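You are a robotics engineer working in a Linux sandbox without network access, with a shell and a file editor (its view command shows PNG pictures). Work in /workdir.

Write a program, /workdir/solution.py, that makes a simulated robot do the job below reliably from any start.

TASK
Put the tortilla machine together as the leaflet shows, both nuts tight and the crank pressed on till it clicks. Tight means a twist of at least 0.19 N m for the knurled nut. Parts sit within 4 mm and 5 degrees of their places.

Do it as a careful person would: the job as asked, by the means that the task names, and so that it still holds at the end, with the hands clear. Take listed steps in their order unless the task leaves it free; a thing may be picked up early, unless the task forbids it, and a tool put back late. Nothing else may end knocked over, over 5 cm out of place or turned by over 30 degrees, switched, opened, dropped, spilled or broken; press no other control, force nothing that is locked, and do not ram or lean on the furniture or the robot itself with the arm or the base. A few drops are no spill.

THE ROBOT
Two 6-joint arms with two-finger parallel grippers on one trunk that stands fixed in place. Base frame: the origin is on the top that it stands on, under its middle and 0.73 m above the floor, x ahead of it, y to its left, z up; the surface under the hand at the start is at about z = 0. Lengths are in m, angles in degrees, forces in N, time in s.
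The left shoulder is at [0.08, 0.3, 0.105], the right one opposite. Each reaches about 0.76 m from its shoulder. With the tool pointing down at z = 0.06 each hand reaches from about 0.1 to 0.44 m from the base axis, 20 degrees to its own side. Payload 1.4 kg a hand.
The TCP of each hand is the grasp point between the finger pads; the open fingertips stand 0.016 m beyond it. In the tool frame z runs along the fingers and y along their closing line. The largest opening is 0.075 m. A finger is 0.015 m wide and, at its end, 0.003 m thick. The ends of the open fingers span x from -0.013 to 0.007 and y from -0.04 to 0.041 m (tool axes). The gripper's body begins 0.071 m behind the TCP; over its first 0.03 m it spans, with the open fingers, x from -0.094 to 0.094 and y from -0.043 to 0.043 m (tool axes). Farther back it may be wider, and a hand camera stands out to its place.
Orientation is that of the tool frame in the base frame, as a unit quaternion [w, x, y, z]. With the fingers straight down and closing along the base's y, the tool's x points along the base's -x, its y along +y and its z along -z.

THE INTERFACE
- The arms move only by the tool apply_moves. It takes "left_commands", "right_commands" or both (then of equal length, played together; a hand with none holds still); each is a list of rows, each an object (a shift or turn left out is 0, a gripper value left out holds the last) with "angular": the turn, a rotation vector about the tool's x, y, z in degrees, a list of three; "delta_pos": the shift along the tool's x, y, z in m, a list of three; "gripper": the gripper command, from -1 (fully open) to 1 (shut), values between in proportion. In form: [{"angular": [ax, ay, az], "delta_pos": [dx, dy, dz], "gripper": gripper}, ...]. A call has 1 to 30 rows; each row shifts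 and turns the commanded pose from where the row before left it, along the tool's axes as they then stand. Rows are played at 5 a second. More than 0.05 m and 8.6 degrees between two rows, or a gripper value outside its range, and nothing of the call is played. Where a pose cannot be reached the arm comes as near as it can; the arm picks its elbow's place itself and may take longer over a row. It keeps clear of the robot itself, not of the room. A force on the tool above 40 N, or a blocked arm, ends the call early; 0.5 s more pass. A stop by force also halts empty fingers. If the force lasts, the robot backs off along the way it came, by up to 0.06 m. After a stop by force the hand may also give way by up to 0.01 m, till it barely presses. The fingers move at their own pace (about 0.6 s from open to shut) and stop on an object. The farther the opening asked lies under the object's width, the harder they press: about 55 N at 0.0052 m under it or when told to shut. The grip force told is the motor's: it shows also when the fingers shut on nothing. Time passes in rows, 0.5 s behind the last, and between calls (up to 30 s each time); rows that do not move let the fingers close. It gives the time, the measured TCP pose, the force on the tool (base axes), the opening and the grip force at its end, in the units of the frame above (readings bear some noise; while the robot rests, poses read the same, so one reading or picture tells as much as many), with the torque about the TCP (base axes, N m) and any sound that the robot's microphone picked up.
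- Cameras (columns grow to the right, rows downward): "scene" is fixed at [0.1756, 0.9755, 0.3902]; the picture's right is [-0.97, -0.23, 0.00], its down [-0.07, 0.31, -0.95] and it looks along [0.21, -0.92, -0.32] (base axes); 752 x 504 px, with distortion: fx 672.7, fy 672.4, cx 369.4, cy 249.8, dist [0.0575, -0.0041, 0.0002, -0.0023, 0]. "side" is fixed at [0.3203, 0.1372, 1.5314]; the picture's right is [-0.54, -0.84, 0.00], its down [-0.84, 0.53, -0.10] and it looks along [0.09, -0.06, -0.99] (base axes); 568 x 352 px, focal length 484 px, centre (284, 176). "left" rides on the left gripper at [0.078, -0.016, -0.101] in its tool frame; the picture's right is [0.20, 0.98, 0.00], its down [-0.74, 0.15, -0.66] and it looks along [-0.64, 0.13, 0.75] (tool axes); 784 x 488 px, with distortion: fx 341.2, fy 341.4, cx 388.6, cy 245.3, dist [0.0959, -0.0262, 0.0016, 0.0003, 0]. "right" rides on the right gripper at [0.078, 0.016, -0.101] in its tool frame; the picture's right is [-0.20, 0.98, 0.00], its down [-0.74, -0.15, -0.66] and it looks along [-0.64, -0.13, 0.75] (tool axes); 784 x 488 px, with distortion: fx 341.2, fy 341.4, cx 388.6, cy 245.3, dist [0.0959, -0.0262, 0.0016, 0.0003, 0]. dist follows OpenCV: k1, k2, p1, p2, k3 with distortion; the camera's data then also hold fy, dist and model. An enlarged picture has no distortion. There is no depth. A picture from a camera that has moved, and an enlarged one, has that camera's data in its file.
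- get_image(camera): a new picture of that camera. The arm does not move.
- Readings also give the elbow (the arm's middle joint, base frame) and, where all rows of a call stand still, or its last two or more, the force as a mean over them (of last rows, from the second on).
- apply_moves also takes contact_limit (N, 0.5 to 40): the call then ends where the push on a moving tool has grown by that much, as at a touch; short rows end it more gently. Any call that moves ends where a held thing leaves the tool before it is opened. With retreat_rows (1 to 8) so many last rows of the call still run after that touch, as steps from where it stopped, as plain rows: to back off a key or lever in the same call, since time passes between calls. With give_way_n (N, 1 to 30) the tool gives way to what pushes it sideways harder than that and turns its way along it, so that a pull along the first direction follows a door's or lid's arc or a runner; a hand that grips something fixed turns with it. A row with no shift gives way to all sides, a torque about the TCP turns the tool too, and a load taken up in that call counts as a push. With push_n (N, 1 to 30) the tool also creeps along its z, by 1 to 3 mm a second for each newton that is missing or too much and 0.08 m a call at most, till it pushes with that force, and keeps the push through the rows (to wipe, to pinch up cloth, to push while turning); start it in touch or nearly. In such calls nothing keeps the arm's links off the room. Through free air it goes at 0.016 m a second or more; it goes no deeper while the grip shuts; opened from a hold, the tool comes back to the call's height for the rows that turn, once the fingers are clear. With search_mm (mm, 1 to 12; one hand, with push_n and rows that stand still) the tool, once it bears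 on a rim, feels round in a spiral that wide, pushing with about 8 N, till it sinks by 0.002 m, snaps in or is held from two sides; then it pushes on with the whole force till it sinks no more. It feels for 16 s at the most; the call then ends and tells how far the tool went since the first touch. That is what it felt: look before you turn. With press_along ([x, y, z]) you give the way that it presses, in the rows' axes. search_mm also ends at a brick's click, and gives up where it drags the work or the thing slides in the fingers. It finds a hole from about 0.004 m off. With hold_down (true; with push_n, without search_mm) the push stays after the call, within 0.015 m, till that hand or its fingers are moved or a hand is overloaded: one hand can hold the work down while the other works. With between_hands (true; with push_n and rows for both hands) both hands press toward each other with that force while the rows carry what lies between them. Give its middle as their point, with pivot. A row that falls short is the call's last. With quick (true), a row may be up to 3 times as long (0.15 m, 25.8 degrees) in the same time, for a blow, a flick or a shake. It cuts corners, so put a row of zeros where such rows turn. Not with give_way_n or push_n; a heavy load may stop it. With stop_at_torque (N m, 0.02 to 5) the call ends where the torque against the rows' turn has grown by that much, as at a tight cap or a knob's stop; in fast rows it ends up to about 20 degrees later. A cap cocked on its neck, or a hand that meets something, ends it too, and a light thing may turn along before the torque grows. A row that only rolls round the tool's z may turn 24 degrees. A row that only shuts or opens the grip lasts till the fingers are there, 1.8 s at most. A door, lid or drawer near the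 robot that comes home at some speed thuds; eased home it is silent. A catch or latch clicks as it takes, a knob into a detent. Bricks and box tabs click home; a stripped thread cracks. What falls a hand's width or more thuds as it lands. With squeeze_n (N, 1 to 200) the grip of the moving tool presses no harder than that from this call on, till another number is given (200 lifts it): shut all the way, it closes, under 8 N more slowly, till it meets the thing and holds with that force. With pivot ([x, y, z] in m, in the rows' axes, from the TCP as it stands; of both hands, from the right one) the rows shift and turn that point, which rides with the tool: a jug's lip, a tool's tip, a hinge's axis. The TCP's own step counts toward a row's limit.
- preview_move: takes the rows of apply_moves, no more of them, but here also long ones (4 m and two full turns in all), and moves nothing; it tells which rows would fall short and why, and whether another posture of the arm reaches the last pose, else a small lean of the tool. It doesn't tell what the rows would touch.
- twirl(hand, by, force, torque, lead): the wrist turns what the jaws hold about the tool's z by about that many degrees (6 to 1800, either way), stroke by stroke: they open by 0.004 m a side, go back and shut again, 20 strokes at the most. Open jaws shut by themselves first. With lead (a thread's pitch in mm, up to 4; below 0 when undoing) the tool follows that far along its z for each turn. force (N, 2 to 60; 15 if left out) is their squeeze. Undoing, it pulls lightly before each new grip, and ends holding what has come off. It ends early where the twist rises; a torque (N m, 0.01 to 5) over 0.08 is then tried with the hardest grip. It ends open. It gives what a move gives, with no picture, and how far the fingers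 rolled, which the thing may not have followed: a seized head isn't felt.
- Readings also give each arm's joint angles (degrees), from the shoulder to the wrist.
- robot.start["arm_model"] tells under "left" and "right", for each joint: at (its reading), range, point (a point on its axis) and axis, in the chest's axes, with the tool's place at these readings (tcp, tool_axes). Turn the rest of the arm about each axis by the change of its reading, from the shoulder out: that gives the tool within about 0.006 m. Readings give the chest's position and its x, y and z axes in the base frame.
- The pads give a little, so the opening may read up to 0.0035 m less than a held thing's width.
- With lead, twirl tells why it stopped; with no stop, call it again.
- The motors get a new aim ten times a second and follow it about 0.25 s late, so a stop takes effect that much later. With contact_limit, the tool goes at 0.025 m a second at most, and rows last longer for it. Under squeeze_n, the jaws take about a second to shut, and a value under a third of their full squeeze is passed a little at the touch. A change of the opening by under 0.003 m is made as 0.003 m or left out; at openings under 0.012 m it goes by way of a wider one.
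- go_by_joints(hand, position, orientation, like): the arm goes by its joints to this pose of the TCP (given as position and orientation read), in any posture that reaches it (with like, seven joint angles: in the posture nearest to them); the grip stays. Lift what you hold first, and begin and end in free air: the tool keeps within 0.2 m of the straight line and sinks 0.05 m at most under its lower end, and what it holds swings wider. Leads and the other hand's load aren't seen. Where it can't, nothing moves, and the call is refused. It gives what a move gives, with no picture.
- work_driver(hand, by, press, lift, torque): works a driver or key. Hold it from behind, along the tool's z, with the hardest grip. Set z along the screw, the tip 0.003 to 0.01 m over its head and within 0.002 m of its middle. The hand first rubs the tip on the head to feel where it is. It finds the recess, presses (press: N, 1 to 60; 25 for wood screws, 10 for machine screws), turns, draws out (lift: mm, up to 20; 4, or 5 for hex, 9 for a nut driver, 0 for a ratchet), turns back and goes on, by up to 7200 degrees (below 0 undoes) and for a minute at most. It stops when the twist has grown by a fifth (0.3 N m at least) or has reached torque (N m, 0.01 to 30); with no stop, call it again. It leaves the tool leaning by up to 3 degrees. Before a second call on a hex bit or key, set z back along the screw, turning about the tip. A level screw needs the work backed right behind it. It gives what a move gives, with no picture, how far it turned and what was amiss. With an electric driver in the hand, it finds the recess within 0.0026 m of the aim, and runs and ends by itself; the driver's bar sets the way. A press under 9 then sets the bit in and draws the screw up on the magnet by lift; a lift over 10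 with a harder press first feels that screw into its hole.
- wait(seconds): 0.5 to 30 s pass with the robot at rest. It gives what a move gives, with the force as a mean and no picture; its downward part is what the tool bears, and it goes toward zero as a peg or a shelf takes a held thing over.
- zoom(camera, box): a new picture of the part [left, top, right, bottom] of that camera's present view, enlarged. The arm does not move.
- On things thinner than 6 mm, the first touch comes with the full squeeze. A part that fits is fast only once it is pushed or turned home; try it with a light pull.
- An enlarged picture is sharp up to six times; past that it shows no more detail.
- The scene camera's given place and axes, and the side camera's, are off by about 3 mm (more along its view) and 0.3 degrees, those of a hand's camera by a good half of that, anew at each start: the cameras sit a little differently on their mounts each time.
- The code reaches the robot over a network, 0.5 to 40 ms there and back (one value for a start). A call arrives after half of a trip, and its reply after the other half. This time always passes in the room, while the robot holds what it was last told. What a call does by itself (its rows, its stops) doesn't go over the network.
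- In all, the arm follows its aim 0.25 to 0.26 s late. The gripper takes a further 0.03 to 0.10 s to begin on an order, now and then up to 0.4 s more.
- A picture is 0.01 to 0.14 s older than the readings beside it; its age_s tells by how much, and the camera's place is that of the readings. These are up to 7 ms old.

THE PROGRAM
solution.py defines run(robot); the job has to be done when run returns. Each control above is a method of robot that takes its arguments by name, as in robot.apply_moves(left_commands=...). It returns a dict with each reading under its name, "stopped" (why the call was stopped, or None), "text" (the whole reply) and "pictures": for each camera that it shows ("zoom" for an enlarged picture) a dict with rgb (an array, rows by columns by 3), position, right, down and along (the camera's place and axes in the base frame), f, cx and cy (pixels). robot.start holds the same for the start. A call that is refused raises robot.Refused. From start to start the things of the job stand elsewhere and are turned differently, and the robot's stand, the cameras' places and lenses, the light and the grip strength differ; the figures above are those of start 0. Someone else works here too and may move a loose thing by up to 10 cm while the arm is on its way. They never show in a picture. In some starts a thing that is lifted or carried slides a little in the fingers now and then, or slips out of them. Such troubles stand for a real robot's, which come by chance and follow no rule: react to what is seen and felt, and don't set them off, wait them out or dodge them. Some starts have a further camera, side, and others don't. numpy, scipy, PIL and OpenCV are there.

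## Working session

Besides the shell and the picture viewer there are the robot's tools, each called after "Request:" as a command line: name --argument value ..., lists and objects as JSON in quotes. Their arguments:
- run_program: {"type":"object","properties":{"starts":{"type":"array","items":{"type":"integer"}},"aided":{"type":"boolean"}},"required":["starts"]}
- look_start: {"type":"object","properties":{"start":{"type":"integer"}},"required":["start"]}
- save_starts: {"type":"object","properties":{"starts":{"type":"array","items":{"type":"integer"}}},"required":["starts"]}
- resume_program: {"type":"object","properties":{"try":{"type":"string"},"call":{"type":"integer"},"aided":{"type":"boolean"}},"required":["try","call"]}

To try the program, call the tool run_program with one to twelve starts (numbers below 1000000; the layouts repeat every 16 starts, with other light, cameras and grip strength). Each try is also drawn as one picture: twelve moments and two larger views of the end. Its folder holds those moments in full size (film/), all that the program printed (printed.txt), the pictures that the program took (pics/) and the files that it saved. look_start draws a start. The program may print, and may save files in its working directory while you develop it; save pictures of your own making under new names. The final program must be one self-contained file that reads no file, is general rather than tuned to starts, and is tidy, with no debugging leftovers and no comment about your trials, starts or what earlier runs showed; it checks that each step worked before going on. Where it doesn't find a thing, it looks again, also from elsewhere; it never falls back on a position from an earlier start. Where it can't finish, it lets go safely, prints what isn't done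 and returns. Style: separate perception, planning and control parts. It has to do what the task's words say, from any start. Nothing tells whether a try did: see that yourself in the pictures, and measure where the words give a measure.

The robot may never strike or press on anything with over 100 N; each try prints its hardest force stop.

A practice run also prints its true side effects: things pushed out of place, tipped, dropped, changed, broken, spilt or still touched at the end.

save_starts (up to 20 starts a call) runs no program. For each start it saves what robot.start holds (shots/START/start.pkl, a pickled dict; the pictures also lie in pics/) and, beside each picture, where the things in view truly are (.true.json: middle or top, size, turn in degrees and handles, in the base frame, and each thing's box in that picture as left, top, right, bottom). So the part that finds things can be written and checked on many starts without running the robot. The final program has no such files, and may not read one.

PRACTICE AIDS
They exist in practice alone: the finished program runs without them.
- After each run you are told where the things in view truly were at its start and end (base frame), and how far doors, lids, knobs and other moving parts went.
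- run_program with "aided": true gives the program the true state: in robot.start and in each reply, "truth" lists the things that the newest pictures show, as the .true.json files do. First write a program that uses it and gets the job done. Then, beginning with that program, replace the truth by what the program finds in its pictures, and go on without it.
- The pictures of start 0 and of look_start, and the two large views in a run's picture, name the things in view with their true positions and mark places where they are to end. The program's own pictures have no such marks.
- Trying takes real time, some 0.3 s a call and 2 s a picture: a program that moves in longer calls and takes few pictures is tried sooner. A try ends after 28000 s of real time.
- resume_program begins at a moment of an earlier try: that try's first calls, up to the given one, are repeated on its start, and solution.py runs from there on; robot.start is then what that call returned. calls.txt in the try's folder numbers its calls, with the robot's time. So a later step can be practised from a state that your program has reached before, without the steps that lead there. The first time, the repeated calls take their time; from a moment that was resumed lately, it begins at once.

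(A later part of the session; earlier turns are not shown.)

```bash
cd /workdir && ls && wc -l src/*.py
```

```text
__pycache__
arms.pkl
build.py
chaos.py
crop.py
devrun.py
devtools.py
dl.py
dv.py
e1.py
e2.py
e3.py
e4.py
e5.py
e6.py
e7.py
ev.sh
kin0.py
lg.sh
lib0.py
m_frame.py
m_grip.py
m_p1.py
m_p2.py
m_p3.py
m_roll.py
meas.py
mont.py
o1.txt
o2.txt
ovs.py
p1.py
p10.py
p2.py
p3.py
p4.py
p5.py
p6.py
p7.py
p8.py
p9.py
pics
replay.py
runs
sheet.py
shots
sol_020.py
sol_023.py
sol_built_027.py
sol_built_030.py
sol_full.py
sol_mix.py
solution.py
src
src_025
src_030
start0
sub.py
t1.py
t10.py
t11.py
t12.py
t13.py
t14.py
t15.py
t16.py
t17.py
t18.py
t19.py
t2.py
t20.py
t21.py
t22.py
t23.py
t24.py
t25.py
t26.py
t27.py
t28.py
t29.py
t3.py
t30.py
t31.py
t32.py
t33.py
t34.py
t35.py
t36.py
t37.py
t38.py
t39.py
t4.py
t40.py
t41.py
t42.py
t43.py
t44.py
t45.py
t46.py
t47.py
t48.py
t49.py
t5.py
t50.py
t51.py
t52.py
t53.py
t54.py
t6.py
t7.py
t8.py
t9.py
tab.py
truth.py
v
   230 src/a_geom.py
   168 src/b_models.py
    96 src/c_kin.py
   300 src/d_vision.py
   177 src/e_world.py
   308 src/f_sight.py
   561 src/g_plan.py
   130 src/h_control.py
   631 src/i_job.py
  2601 total
```

```bash
cd /workdir && cat src/i_job.py
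```

```text
# =============================================================================
# Control: handling single parts
# =============================================================================

class Lost(Trouble):
    """A part is not where it was believed to be."""

    def __init__(self, thing, symptom="is not where it was"):
        super().__init__(f"the {thing.kind.name} {symptom}")
        self.thing = thing


class Jammed(Trouble):
    """A part does not go into its seat."""


class Worker:
    """Looks for parts, takes them and sets them into seats."""

    PARK = np.array([-30, -8, 92, 83, 90, 0.0])
    OUTLOOKS = np.array([[50, -19, 110, 85, 90, 0], [60, -8, 92, 83, 90, 0], [38, 6, 83, 84, 90, 0],
                         [20, -8, 92, 83, 90, 0], [5, 5, 84, 84, 90, 0], [-28, 6, 83, 84, 90, 0],
                         [-25, -19, 110, 85, 90, 0], [-25, -8, 92, 83, 90, 0]], float)
    ASIDE = np.array([9, 0, 0, 0, 8, 25.0])
    LEVEL = {"left": np.array([50, -30, 85, 68, 90, 0.0]), "right": np.array([12, -30, 85, 68, 90, 0.0])}
    MOVED, NUDGED = spread(7, 7, 2, 1, 1, 7), spread(2.5, 2.5, 0.1, 0.05, 0.05, 1)
    SLID, UNSURE = spread(5, 0.5, 5, 2, 8, 2), spread(3, 3, 5, 3, 3, 3)

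    def __init__(self, robot):
        self.world = World(robot.start)
        self.sight = Sight(self.world, robot.start)
        self.hands = Hands(robot, self.world)
        self.shunned, self.grasp, self.last_seen = set(), None, np.array([0.3, 0.0, 0.0])

    @property
    def frame(self):
        return self.world.all(FRAME)[0]

    # --- moving and looking ---

    def move(self, hand, q, opening=None):
        """Brings a hand to joint angles by a free way."""
        space, widest = Space(self.world, hand, self.world.load(hand)), max(opening or 0, self.world.tools[hand].opening)
        self.hands.travel(hand, space.path(self.hands.wish[hand], q, widest), opening)

    def go(self, hand, q, opening=None):
        """Parks the other hand, unless that holds something, and moves this one."""
        if stride(self.hands.wish[other_hand(hand)], self.PARK) > 40 * MM and self.world.load(other_hand(hand)) is None:
            self.move(other_hand(hand), self.PARK)
        self.move(hand, q, opening)

    def look(self, hand, thing=None, slack=None):
        """Takes a picture; tells whether it shows the thing where it is believed to be, or within the slack."""
        view = self.sight.view(hand, self.hands.picture(hand))
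        found = self.sight.track_all(hand, view, thing, slack)
        return found is not None and found.taken

    def spot(self, hand, thing, slack):
        """Looks at a thing near a hand, if need be from the other side; tells whether it was seen."""
        if self.look(hand, thing, slack):
            return True
        other = other_hand(hand)
        before = self.hands.wish[other]
        seen = self.post_lookout(other, thing) and self.look(other, thing, slack)
        self.move(other, before)
        return seen

    def confirm(self, hand, thing, slack):
        if not self.spot(hand, thing, slack):
            raise Lost(thing)

    def outlook(self, hand, thing):
        """Brings a hand to the outlook from which it sees a thing best."""
        middle = carry(thing.pose, thing.kind.shape.centre)
        self.go(hand, min(self.OUTLOOKS, key=lambda q: blindness(self.world, hand, q, middle)), 0.0)

    def look_again(self, thing):
        """Looks at a thing from afar on either side; tells whether it was seen."""
        self.world.loosen(thing, self.UNSURE)
        seen = False
        for hand in HANDS:
            self.outlook(hand, thing)
            seen |= self.look(hand, thing)
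        return seen

    def shot(self, hand, q):
        self.go(hand, q, 0.0)
        picture = self.hands.picture(hand)
        self.sight.calibrate(hand, picture)
        view = self.sight.view(hand, picture)
        self.sight.track_all(hand, view)
        return Shot(self.sight, hand, view)

    def survey(self):
        """Looks over the whole table and finds the frame and the parts."""
        for hand, tool in self.world.tools.items():
            self.hands.travel(hand, [np.r_[tool.q[0], -2, 88, 82, 90, 0], self.PARK], 0.0)
        shots = [[self.shot(hand, q) for q in (self.LEVEL[hand], *self.OUTLOOKS)] for hand in HANDS]
        self.sight.discover_missing([shot for series in shots for shot in series[1:]])
        if not self.world.all(FRAME):
            self.sight.discover_missing([self.shot(hand, q + self.ASIDE) for hand in HANDS for q in self.OUTLOOKS])
        if not self.world.all(FRAME):
            raise Trouble("the frame is not to be seen")
        self.sight.discover_rack([series[0] for series in shots])
        if self.world.rack is None:
            self.sight.discover_rack([self.shot(hand, self.LEVEL[hand] - [18, 4, 0, 0, 0, 0]) for hand in HANDS])
        if self.sight.missing():
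            self.search(self.frame.pose[:3, 3], [(16, 1.0)])

    def search(self, near, rounds=((3, 0.16), (4, 0.3), (9, 1.0))):
        """Looks for what is missing from new places; each round has so many pictures and reaches that far about a point."""
        views = [(hand, q + DICE.uniform(-1, 1, 6) * self.ASIDE) for hand in HANDS for q in self.OUTLOOKS]
        views, shots = iter(sorted(views, key=lambda view: blindness(self.world, *view, near * [1, 1, 0]))), []
        for count, reach in rounds:
            for hand, q in sorted(itertools.islice(views, count), key=lambda view: (view[0], view[1][0])):
                if Space(self.world, hand, alone=True).room(q, 0.0) > 10 * MM:
                    shots.append(self.shot(hand, q))
            self.sight.discover_missing(shots, [np.clip([c - reach, c + reach], *ends) for c, ends in zip(near, TABLE)])
            if not self.sight.missing():
                return

    # --- taking ---

    def approach(self, thing, seat, grips=None, choose=choose_grasp):
        """Brings a hand near a thing and makes sure where it lies; returns the grasp."""
        for _ in range(4):
            grasp = choose(self.world, thing, seat, grips, self.shunned)
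            if grasp is None:
                return None
            tool, planned = self.world.tools[grasp.hand], self.world.between(self.frame, thing)[0]
            self.go(grasp.hand, tool.joints_at(grasp.poses(tool, thing)[2]), grasp.opening)
            if not self.look(grasp.hand, thing, self.MOVED):
                raise Lost(thing)
            length, angle = gap(planned, self.world.between(self.frame, thing)[0])
            if length < 4 * MM and angle < 6:
                break
        self.hands.glide(grasp.hand, grasp.poses(tool, thing)[1])
        if not self.look(grasp.hand, thing, self.MOVED):
            raise Lost(thing)
        return grasp

    def take(self, thing, grasp):
        """Grips a thing from near by and lifts it, or takes it from the other hand."""
        world, hands, hand = self.world, self.hands, grasp.hand
        tool = world.tools[hand]
        hands.settle(hand, grasp.poses(tool, thing)[1], MM, 1)
        hands.glide(hand, grasp.poses(tool, thing)[0], 4 * MM)
        hands.settle(hand, grasp.poses(tool, thing)[0], MM, 1)
        if self.sight.stand(thing.kind) is not None:
            world.attach(self.sight.stand(thing.kind), None)
        lifted = grasp.poses(tool, thing)[3]
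        opening = hands.set_fingers(hand, 0.0)
        if not grasp.held_at(opening) or opening > grasp.grip.width + 2 * MM:
            self.let_go(hand, thing, grasp.grip)
            raise Lost(thing)
        off = to_twist(inverse(tool.pose) @ thing.pose @ grasp.grip.place) * [1, 0, 1, 0, 1, 0]
        given, self.grasp = thing.held and self.grasp, grasp
        world.reset(thing, from_twist(off) @ inverse(grasp.grip.place),
                    grasp.in_part_axes(spread(0.8, 0.3, 0.8, 1.2, 1.2, 1.2)), tool)
        world.loosen(tool, Tool.REST)
        hands.bear(hand, carry(thing.place, thing.kind.shape.centre), -thing.kind.weight * EZ)
        for other in world.things:
            if other.parent is None and other is not self.frame and gap(other.pose, tool.pose)[0] < 0.3:
                world.loosen(other, in_level_axes(other.pose, self.NUDGED))
        if given:
            self.let_go(given.hand, thing, given.grip)
            self.move(given.hand, self.PARK)
        hands.glide(hand, lifted, 5 * MM)
        self.check_hold(thing, grasp)

    def check_hold(self, thing, grasp):
        """Looks how the thing now sits in the fingers."""
        self.world.loosen(thing, grasp.in_part_axes(spread(0.3, 0.05, 0.3, 0.2, 0.4, 0.2)))
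        if not grasp.held_at(self.world.tools[grasp.hand].opening):
            raise Lost(thing)
        self.spot(grasp.hand, thing, grasp.in_part_axes(self.SLID))

    # --- setting down ---

    def goal(self, thing, seat, grasp, height):
        """The tool's pose at which the thing held is that far from its seat."""
        return seat.pose(self.frame, grasp.variant, height) @ inverse(thing.place)

    def post_lookout(self, hand, thing):
        """Brings the idle hand to where its camera sees a thing from the other side; tells whether it could."""
        q = choose_lookout(self.world, hand, thing)
        if q is not None:
            self.move(hand, q, 0.0)
        return q is not None

    def line_up(self, thing, seat, grasp, watched):
        """Brings the thing held before its seat, looking and correcting until it is in line."""
        for _ in range(3):
            self.hands.settle(grasp.hand, self.goal(thing, seat, grasp, seat.stops[-1]), 0.8 * MM, 2)
            self.check_hold(thing, grasp)
            if watched:
                self.world.loosen(self.world.tools[grasp.hand], Tool.REST / 2)
                self.look(other_hand(grasp.hand), thing)
            wanted = seat.pose(self.frame, grasp.variant, seat.stops[-1])
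            aside = np.linalg.norm(np.cross((thing.pose - wanted)[:3, 3], self.frame.pose[:3, :3] @ seat.way_out))
            if mismatch(thing.kind, thing.pose, wanted) < seat.play and aside < seat.aim:
                break

    def lower(self, thing, seat, grasp, start, end):
        """Moves the thing held toward its seat; returns the height at which it came to rest."""
        tool, way = self.world.tools[grasp.hand], self.frame.pose[:3, :3] @ seat.way_out
        count = int(np.ceil((start - end) / (5 * MM)))
        for height in np.linspace(start, end, count + 1)[1:]:
            goal = self.goal(thing, seat, grasp, height)
            self.hands.glide(grasp.hand, goal, 2.5 * MM, pressing=True)
            lag = (tool.pose[:3, 3] - goal[:3, 3]) @ way
            if lag > 2.8 * MM:
                break
        return height + lag

    def wiggle(self, thing, seat, grasp, height):
        """Presses lightly and circles until the thing sinks; tells whether it did."""
        tool, way = self.world.tools[grasp.hand], self.frame.pose[:3, :3] @ unit(seat.way_out)
        first_axis = unit(np.cross(way, [1, 0.3, 0.2]))
        pressed = self.goal(thing, seat, grasp, height - 4 * MM)
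        for radius in np.array([1.5, 2.7, 4, 5.5]) * MM:
            turns = [turn(*angle * way)[:3, :3] for angle in range(0, 361, 36)]
            ring = [pose(radius * axes @ first_axis) @ pressed for axes in turns]
            self.hands.play(grasp.hand, tool.joints_at(np.array(ring + [pressed])), pressing=True)
            if (tool.pose[:3, 3] - pressed[:3, 3]) @ way < 2 * MM:
                return True
        return False

    def insert(self, thing, seat, grasp):
        """Brings the thing held from before its seat into it."""
        watched = not self.sight.saw_machine and self.post_lookout(other_hand(grasp.hand), thing)
        for _ in range(4):
            self.line_up(thing, seat, grasp, watched)
            height = self.lower(thing, seat, grasp, seat.stops[-1], grasp.release - MM)
            for _ in range(3):
                if height < grasp.release + seat.play or not self.wiggle(thing, seat, grasp, height):
                    break
                height = self.lower(thing, seat, grasp, height - 2 * MM, grasp.release - MM)
            self.hands.relax(grasp.hand)
            self.check_hold(thing, grasp)
            leeway = seat.play + (1.5 if height < grasp.release + seat.play else 0.4) * MM
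            if mismatch(thing.kind, thing.pose, seat.pose(self.frame, grasp.variant, grasp.release)) < leeway:
                return
            self.hands.glide(grasp.hand, self.goal(thing, seat, grasp, seat.stops[-1]), 4 * MM)
            watched = watched or self.post_lookout(other_hand(grasp.hand), thing)
        raise Jammed(f"the {seat.name} does not go in")

    def press(self, thing, seat, grasp):
        """Presses the thing held into its seat, ever harder, until it clicks."""
        hands, hand, clicks = self.hands, grasp.hand, self.hands.clicks
        way = self.frame.pose[:3, :3] @ seat.way_out
        q = self.world.tools[hand].joints_at(self.goal(thing, seat, grasp, -2 * MM))

        def press_with(force):
            hands.bear(hand, thing.place[:3, 3], force * way - thing.kind.weight * EZ)
            hands.play(hand, [q] * 2, pressing=True, lead=False)

        with contextlib.suppress(Trouble):
            for hardest in range(2, 30, 2):
                press_with(hardest)
                if hands.clicks > clicks:
                    break
            for force in range(hardest - 6, 0, -6):
                press_with(force)
        hands.bear(hand, carry(thing.place, thing.kind.shape.centre), -thing.kind.weight * EZ)
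        hands.relax(hand)
        if hands.clicks == clicks:
            raise Trouble(f"the {seat.name} does not click")

    def let_go(self, hand, thing, grip):
        """Opens the fingers as far as there is room, and draws the hand back."""
        tool, space = self.world.tools[hand], Space(self.world, hand, without=[thing])
        openings = [grip.width + spare * MM for spare in (11, 8, 6)]
        opening = next((wide for wide in openings if space.room(tool.q, wide) > 1.5 * MM), grip.width + 4 * MM)
        self.hands.bear(hand)
        self.hands.play(hand, [self.hands.wish[hand]] * 4, opening, pressing=True)
        self.world.loosen(tool, Tool.REST)
        self.withdraw(hand)

    def withdraw(self, hand):
        tool = self.world.tools[hand]
        back = np.array([tool.pose @ shift(z=-step * MM) for step in (6, 12, 18, 25, 32)])
        self.hands.play(hand, tool.joints_at(leaned(tool, back, tool.pose[:3, 3], 12)))

    def bring(self, thing, seat):
        """Takes a thing and leaves it in a seat; tells whether there was a way to do so."""
        grasp = self.approach(thing, seat)
        if grasp is not None:
            self.take(thing, grasp)
            self.leave(thing, seat, grasp)
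        return grasp is not None

    def hand_over(self, thing, seat):
        """Lifts a thing that lies awkwardly and holds it out for the other hand to bring; tells whether there was a way."""
        grasp = self.approach(thing, seat, lifting_grips_of(thing.kind), choose_relay)
< truncated lines 298-337 >
...ands, nut, sense, arc[::2 * sense]
        self.tool, self.opening = hands.world.tools[self.hand], self.grip.width + 7 * MM

    def poses(self, angles, rise=0.0):
        middle = upright(self.nut.pose, self.nut.pose[2, 3] + rise)
        return np.array([middle @ turn(z=angle) @ self.grip.place for angle in angles])

    def above(self, share=0.0):
        """Joint angles from which the hand goes down onto the nut, that share of the way along the arc."""
        start = self.poses([self.arc[int(share * (len(self.arc) - 1))]])
        return self.tool.joints_at(leaned(self.tool, start @ shift(z=-22 * MM), start[0, :3, 3], 12)[0])

    def play(self, opening, poses, **options):
        rows = self.hands.rows(self.hand, self.tool.joints_at(poses), quick=True)
        return self.hands.send(self.hand, [self.hands.finger_row(opening), *rows, {}], quick=True, **options)

    def turn(self):
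        """Grips the nut and turns it; tells whether it held out against the twist for tight."""
        return self.play(0.0, self.poses(self.arc[1:]), **({"stop_at_torque": self.TIGHT} if self.sense > 0 else {}))

    def swing_back(self, lowest):
        """Lets go of the nut and goes back over it to the start of the arc."""
        reached = np.argmin([gap(self.tool.pose, there)[1] for there in self.poses(self.arc)])
        done = self.arc[reached::-1]
        self.nut.place[2, 3] = max(self.nut.place[2, 3] - self.sense * self.PITCH * np.ptp(done) / 360, lowest)
        self.play(self.opening, np.vstack([self.poses(done[:1], 4 * MM), self.poses(done[::2], 7 * MM),
                                           *(self.poses(done[-1:], rise * MM) for rise in (7, 3.5, 1))]))
        self.hands.resume_from_reading(self.hand, 0.4)


def misfit(bars, places):
    """How far the hopper's pins would at best be off the holes of the bars, were these at those places."""
    holes = np.array([[-40, 0, 26.7], [40, 0, 26.7]]) * MM
    pins, lies = (np.vstack([carry(place, holes) for place in poses]) for poses in ([bar.home for bar in bars], places))
    return np.linalg.norm((carry(level_fit(pins, lies), pins) - lies)[:, :2], axis=1).max()


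def mismatch(kind, place, wanted):
    """How far the farthest corner of a part is from where it is wanted."""
    corners = kind.shape.corners
    return np.linalg.norm(carry(nearest_twin(kind, place, wanted), corners) - carry(wanted, corners), axis=1).max()


# =============================================================================
# Control: the leaflet's steps
# =============================================================================

class Job(Worker):
    """Puts the machine together step by step, and tries a step again when it goes wrong."""

    ASKEW, PIN_PLAY, TRIES = spread(0.5, 1, 0.1, 0.2, 0.05, 2), 0.75 * MM, 8

    def __init__(self, robot):
        super().__init__(robot)
        self.seats, self.unseen = leaflet(), None

    def spare_part(self, seat):
        """The part, not yet built in, that is easiest to bring to a seat."""
        used = [other.part for other in self.seats]
        if all(thing in used for thing in self.world.all(seat.kind)):
            self.search(self.last_seen)
        things = [thing for thing in self.world.all(seat.kind) if thing not in used]
        if not things:
            raise Trouble(f"no {seat.name} is to be seen")
        things = [thing for thing in things if gap(self.frame.pose @ seat.place, thing.pose)[0] < 30 * MM] or things
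        grasps = [choose_grasp(self.world, thing, seat) for thing in things]
        return min(((np.inf if grasp is None else grasp.cost, thing) for grasp, thing in zip(grasps, things)), key=first)

    def sits(self, thing, seat):
        """Whether a part has got into its seat, or on from there toward its home."""
        place = inverse(seat.offset()) @ self.world.between(self.frame, thing)[0]
        if thing.kind is CRANK:
            place = nearest_twin(WHITE, place, seat.place)
        start = pose(seat.way_out * seat.early[1] * (seat.way_out[2] < 1)) @ seat.place
        off = min(mismatch(thing.kind, place, blend(start, seat.home, share)) for share in np.linspace(0, 1, 30))
        return off < seat.play + 2.5 * MM

    def fit(self, seat):
        cost, thing = self.spare_part(seat)
        if not self.sits(thing, seat):
            if cost > 9 and seat.kind is not GUARD:
                self.bring(thing, lay_by(self.world, thing))
            if not (self.bring(thing, seat)
                    or self.look_again(thing) and (self.bring(thing, seat) or self.hand_over(thing, seat))):
                raise Lost(thing, "cannot be gripped where it seems to lie")
        if not self.sits(thing, seat):
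            self.look_again(thing)
        if not self.sits(thing, seat):
            raise Trouble(f"the {seat.name} does not sit right")
        seat.part = thing

    def straighten(self, seat, aside):
        """Sets a bar straight on its wall, that far to the side, by gripping it where it should lie."""
        bar, hands = seat.part, self.hands
        along = (seat.lie() - seat.home)[0, 3]
        there = seat.only(seat.home, shift(along, aside) @ seat.home @ inverse(seat.lie()) @ bar.place, EZ)
        grasp = self.approach(bar, there)
        if grasp is None:
            return
        hands.glide(grasp.hand, there.pose(self.frame, grasp.variant) @ grasp.grip.place, 4 * MM)
        self.look(grasp.hand, bar)
        hands.settle(grasp.hand, there.pose(self.frame, grasp.variant) @ grasp.grip.place, 0.3 * MM)
        hands.set_fingers(grasp.hand, 0.0)
        self.let_go(grasp.hand, bar, grasp.grip)
        bar.place = there.place @ grasp.variant
        self.world.loosen(bar, self.ASKEW)
        self.look(grasp.hand, bar, 4 * self.ASKEW)

    def screw_down(self, seat, bar):
        """Runs a nut down its stud until it is tight, and looks from two sides how the bar then lies."""
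        nut, strokes, resisted = seat.part, Strokes(self.hands, seat.part, 1), 0
        self.go(strokes.hand, strokes.above(), strokes.opening)
        for count in range(30):
            low = (nut.place - seat.home)[2, 3] < 2.2 * MM
            if count % 3 == 0 or low and not resisted:
                self.world.loosen(bar, self.ASKEW / 4)
                self.confirm(strokes.hand, nut, spread(1, 1, 2, 2, 2, 0.1))
                self.world.loosen(nut, spread(0.05, 0.05, 0.6, 0.1, 0.1, 0.01))
            if count == 0:
                self.hands.glide(strokes.hand, strokes.poses(strokes.arc[:1], MM)[0], 5 * MM)
            resisted = resisted + 1 if strokes.turn() and low else 0
            if resisted == 2:
                break
            strokes.swing_back(seat.home[2, 3])
        else:
            raise Trouble("the nut does not get tight")
        self.let_go(strokes.hand, nut, strokes.grip)
        self.world.loosen(bar, self.ASKEW / 4)
        self.look(strokes.hand, bar, 6 * self.ASKEW)
        for share in (0.5, 1.0):
            self.move(strokes.hand, strokes.above(share))
            self.look(strokes.hand, bar)

    def slacken(self, seat):
        """Undoes a nut by about a turn."""
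        strokes = Strokes(self.hands, seat.part, -1)
        self.go(strokes.hand, strokes.above(), strokes.opening)
        self.confirm(strokes.hand, seat.part, spread(1, 1, 2, 2, 2, 0.1))
        self.hands.glide(strokes.hand, strokes.poses(strokes.arc[:1], MM)[0], 5 * MM)
        for _ in range(2):
            strokes.turn()
            strokes.swing_back(seat.home[2, 3])
        self.withdraw(strokes.hand)

    def tighten(self, seat):
        """Tightens a nut, with its bar lying so that the hopper's pins will find their holes."""
        bars = sorted((other for other in self.seats if other.kind is BAR), key=lambda bar: gap(bar.home, seat.home)[0])
        fixed, aim = any(other.done for other in self.seats if other.kind is NUT), None
        for corrections_left in (2, 1, 0):
            self.screw_down(seat, bars[0].part)
            aside = np.clip((bars[fixed].lie() - bars[fixed].home)[1, 3], -0.7 * MM, 0.7 * MM)
            places = [bars[0].lie(), bars[1].lie() if fixed else shift(y=aside) @ bars[1].home]
            if misfit(bars, places) < self.PIN_PLAY / np.sqrt(seat.tries) or not corrections_left:
                return
            drift = 0.0 if aim is None else (places[0] - bars[0].home)[1, 3] - aim
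            aim = np.clip(aside * fixed - drift, -1.5 * MM, 1.5 * MM)
            self.slacken(seat)
            self.straighten(bars[0], aim)

    def push(self, seat, point, direction):
        """Pushes a part against the stop at its home, with the shut fingers on a point (mm) of it."""
        thing, hands = seat.part, self.hands
        home = seat.only(seat.home, pose(seat.home[:3, 3], thing.place[:3, :3]), -direction)
        grasp = self.approach(thing, home, pokes(thing.kind, point, direction))
        if grasp is None:
            raise Trouble(f"there is no room to push the {seat.name}")
        hand, tool, way = grasp.hand, self.world.tools[grasp.hand], self.frame.pose[:3, :3] @ direction
        start = thing.pose @ grasp.grip.place
        length = (home.pose(self.frame, grasp.variant) - thing.pose)[:3, 3] @ way
        hands.settle(hand, pose(-4 * MM * way) @ start, MM, 1)
        for depth in np.linspace(0, length + 3 * MM, 2 + int(abs(length) / (5 * MM))):
            hands.glide(hand, pose(depth * way) @ start, 2.5 * MM, pressing=True)
            if depth - (tool.pose - start)[:3, 3] @ way > 4 * MM:
                break
        hands.relax(hand)
        pushed = pose(direction * ((tool.pose - start)[:3, 3] @ way)) @ thing.place
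        self.world.reset(thing, upright(pushed, seat.home[2, 3]), spread(2, 2, 0.2, 0.2, 0.2, 1.5), self.frame)
        hands.glide(hand, pose(-5 * MM * way) @ tool.pose, 4 * MM)
        self.withdraw(hand)
        self.confirm(hand, thing, spread(5, 5, 0.3, 0.3, 0.3, 3))
        if (seat.home - thing.place)[:3, 3] @ direction > 2.2 * MM:
            raise Trouble(f"the {seat.name} is not yet at its stop")

    def step(self, seat):
        if seat.part is None:
            self.fit(seat)
        if seat.kind is NUT:
            self.tighten(seat)
        elif seat.kind is SLIDE:
            self.push(seat, (-61.8, 0, 17), EX)

    def lose(self, thing):
        self.last_seen = thing.pose[:3, 3]
        self.world.forget(thing)
        for seat in self.seats:
            if seat.part is thing:
                seat.part, seat.done = None, False

    def free_hand(self, seat=None):
        """Gets rid of the part in the hand: at its seat once more, the next time at a lay-by, at last by feel alone."""
        grasp = self.grasp
        thing = grasp and self.world.load(grasp.hand)
        if thing is None:
            return
        if grasp.held_at(self.hands.set_fingers(grasp.hand, 0.0)):
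            grasp.failures += 1
            place, put = self.way_to_leave(thing, seat if grasp.failures == 1 else None)
            if grasp.failures <= 2:
                self.leave(thing, place, put)
                return
            self.go(grasp.hand, self.world.tools[grasp.hand].joints_at(self.goal(thing, place, put, place.stops[0])))
            self.lower(thing, place, put, place.stops[0], 0.0)
            self.let_go(grasp.hand, thing, grasp.grip)
        self.hands.bear(grasp.hand)
        if seat and seat.kind is thing.kind and gap(seat.pose(self.frame, grasp.variant), thing.pose)[0] < 40 * MM:
            self.world.reset(thing, seat.offset() @ seat.place @ grasp.variant, World.FLOOR, self.frame)
            self.unseen = thing
        else:
            self.lose(thing)

    def way_to_leave(self, thing, seat):
        """The seat, or else a lay-by, that the part held can be brought to, and how."""
        put = seat and seat.kind is thing.kind and choose_put(self.world, thing, seat, self.grasp)
        if put:
            return seat, put
        self.shunned.add((self.grasp.hand, self.grasp.grip))
        stand = self.sight.stand(thing.kind) if self.grasp.failures <= 2 else None
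        for rest in [0, *range(len(thing.kind.rests))]:
            place, stand = lay_by(self.world, thing, stand, rest), None
            put = choose_put(self.world, thing, place, self.grasp)
            if put is not None:
                return place, put
        raise Trouble(f"there is no place to set the {thing.kind.name} down")

    def attempt(self, seat):
        """Tries one step once, after clearing up what the last try left behind."""
        seat.tries += 1
        try:
            self.free_hand(seat)
            if self.unseen is not None and not (self.unseen.parent is self.frame and self.look_again(self.unseen)):
                self.lose(self.unseen)
            self.unseen = None
            if seat is self.next_seat():
                self.step(seat)
                seat.done = True
        except (Trouble, np.linalg.LinAlgError) as trouble:
            print(f"{seat.name}: {trouble}")
            if isinstance(trouble, Lost) and not trouble.thing.held:
                self.unseen = trouble.thing
            elif isinstance(trouble, Jammed) and seat.kind is HOPPER and self.grasp.failures == 1:
                for other in self.seats:
                    other.done &= other.kind is not NUT

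    def next_seat(self):
        return next((seat for seat in self.seats if not seat.done), None)

    def assemble(self):
        """Works on the first step that is not done, until all are or one has been tried too often."""
        while self.next_seat() is not None and self.next_seat().tries < self.TRIES:
            self.attempt(self.next_seat())
        return self.next_seat() is None

    def inspect(self):
        """Looks at the machine from both sides and notes the parts that have left their seats."""
        for seat in self.seats:
            self.world.loosen(seat.part, spread(1, 1, 1, 0.5, 0.5, 0.5))
        for hand in HANDS:
            self.outlook(hand, self.frame)
            self.look(hand)
        for seat in self.seats:
            seat.done = self.sits(seat.part, seat)

    def finish(self):
        """Sets down what a hand still holds and takes both hands clear."""
        for action in [self.free_hand] * 3 + [functools.partial(self.move, hand, self.PARK) for hand in HANDS]:
            try:
                action()
            except Trouble as trouble:
                print(trouble)

    def carry_out(self):
        """Does the whole job; returns the names of the parts that are not in place."""
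        try:
            self.survey()
            if self.assemble():
                self.inspect()
        except Trouble as trouble:
            print(trouble)
        self.finish()
        return [seat.name for seat in self.seats if not seat.done]


def run(robot):
    undone = Job(robot).carry_out()
    print("Not done: " + ", ".join(undone) if undone else "The tortilla machine is put together.")
```

```bash
cd /workdir && sed -n 292,342p src/i_job.py
```

```text
            self.leave(thing, seat, grasp)
        return grasp is not None

    def hand_over(self, thing, seat):
        """Lifts a thing that lies awkwardly and holds it out for the other hand to bring; tells whether there was a way."""
        grasp = self.approach(thing, seat, lifting_grips_of(thing.kind), choose_relay)
        if grasp is None:
            return False
        self.take(thing, grasp)
        self.move(grasp.hand, self.world.tools[grasp.hand].joints_at(grasp.meeting @ inverse(thing.place)))
        self.check_hold(thing, grasp)
        return self.bring(thing, seat)

    def leave(self, thing, seat, grasp):
        """Leaves the thing held in a seat, where it drops the last bit or, on a shaft, swings down."""
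        self.go(grasp.hand, self.world.tools[grasp.hand].joints_at(self.goal(thing, seat, grasp, seat.stops[0])))
        self.check_hold(thing, grasp)
        self.hands.settle(grasp.hand, self.goal(thing, seat, grasp, seat.stops[0]), 1.5 * MM, 1)
        try:
            self.insert(thing, seat, grasp)
            if seat.snaps:
                self.press(thing, seat, grasp)
        except Trouble:
            self.hands.glide(grasp.hand, self.goal(thing, seat, grasp, seat.stops[0]), 4 * MM)
            raise
        self.world.attach(thing, self.frame)
        self.world.loosen(thing, spread(1, 1, 1, 1.5, 1.5, 1.5))
        self.let_go(grasp.hand, thing, grasp.grip)
        if seat.snaps:
            thing.place = pose(thing.place[:3, 3]) @ turn(y=90)
            self.look(grasp.hand, thing, spread(1, 2, 1, 1, 15, 1))
        else:
            thing.place = shift(z=(seat.place @ grasp.variant - thing.place)[2, 3]) @ thing.place
            self.confirm(grasp.hand, thing, spread(2, 2, 3, 3, 3, 3))


class Strokes:
    """Turns a nut on its stud, down (sense 1) or up (-1), along the widest arc that a hand has room for."""

    PITCH, TIGHT = 1.0 * MM, 0.27

    def __init__(self, hands, nut, sense):
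        self.hand, self.grip, arc = choose_stroke(hands.world, nut)
        if len(arc) < 6:
            raise Trouble("there is no room to turn the nut")
        self.hands, self.nut, self.sense, self.arc = hands, nut, sense, arc[::2 * sense]
        self.tool, self.opening = hands.world.tools[self.hand], self.grip.width + 7 * MM

    def poses(self, angles, rise=0.0):
        middle = upright(self.nut.pose, self.nut.pose[2, 3] + rise)
        return np.array([middle @ turn(z=angle) @ self.grip.place for angle in angles])
```

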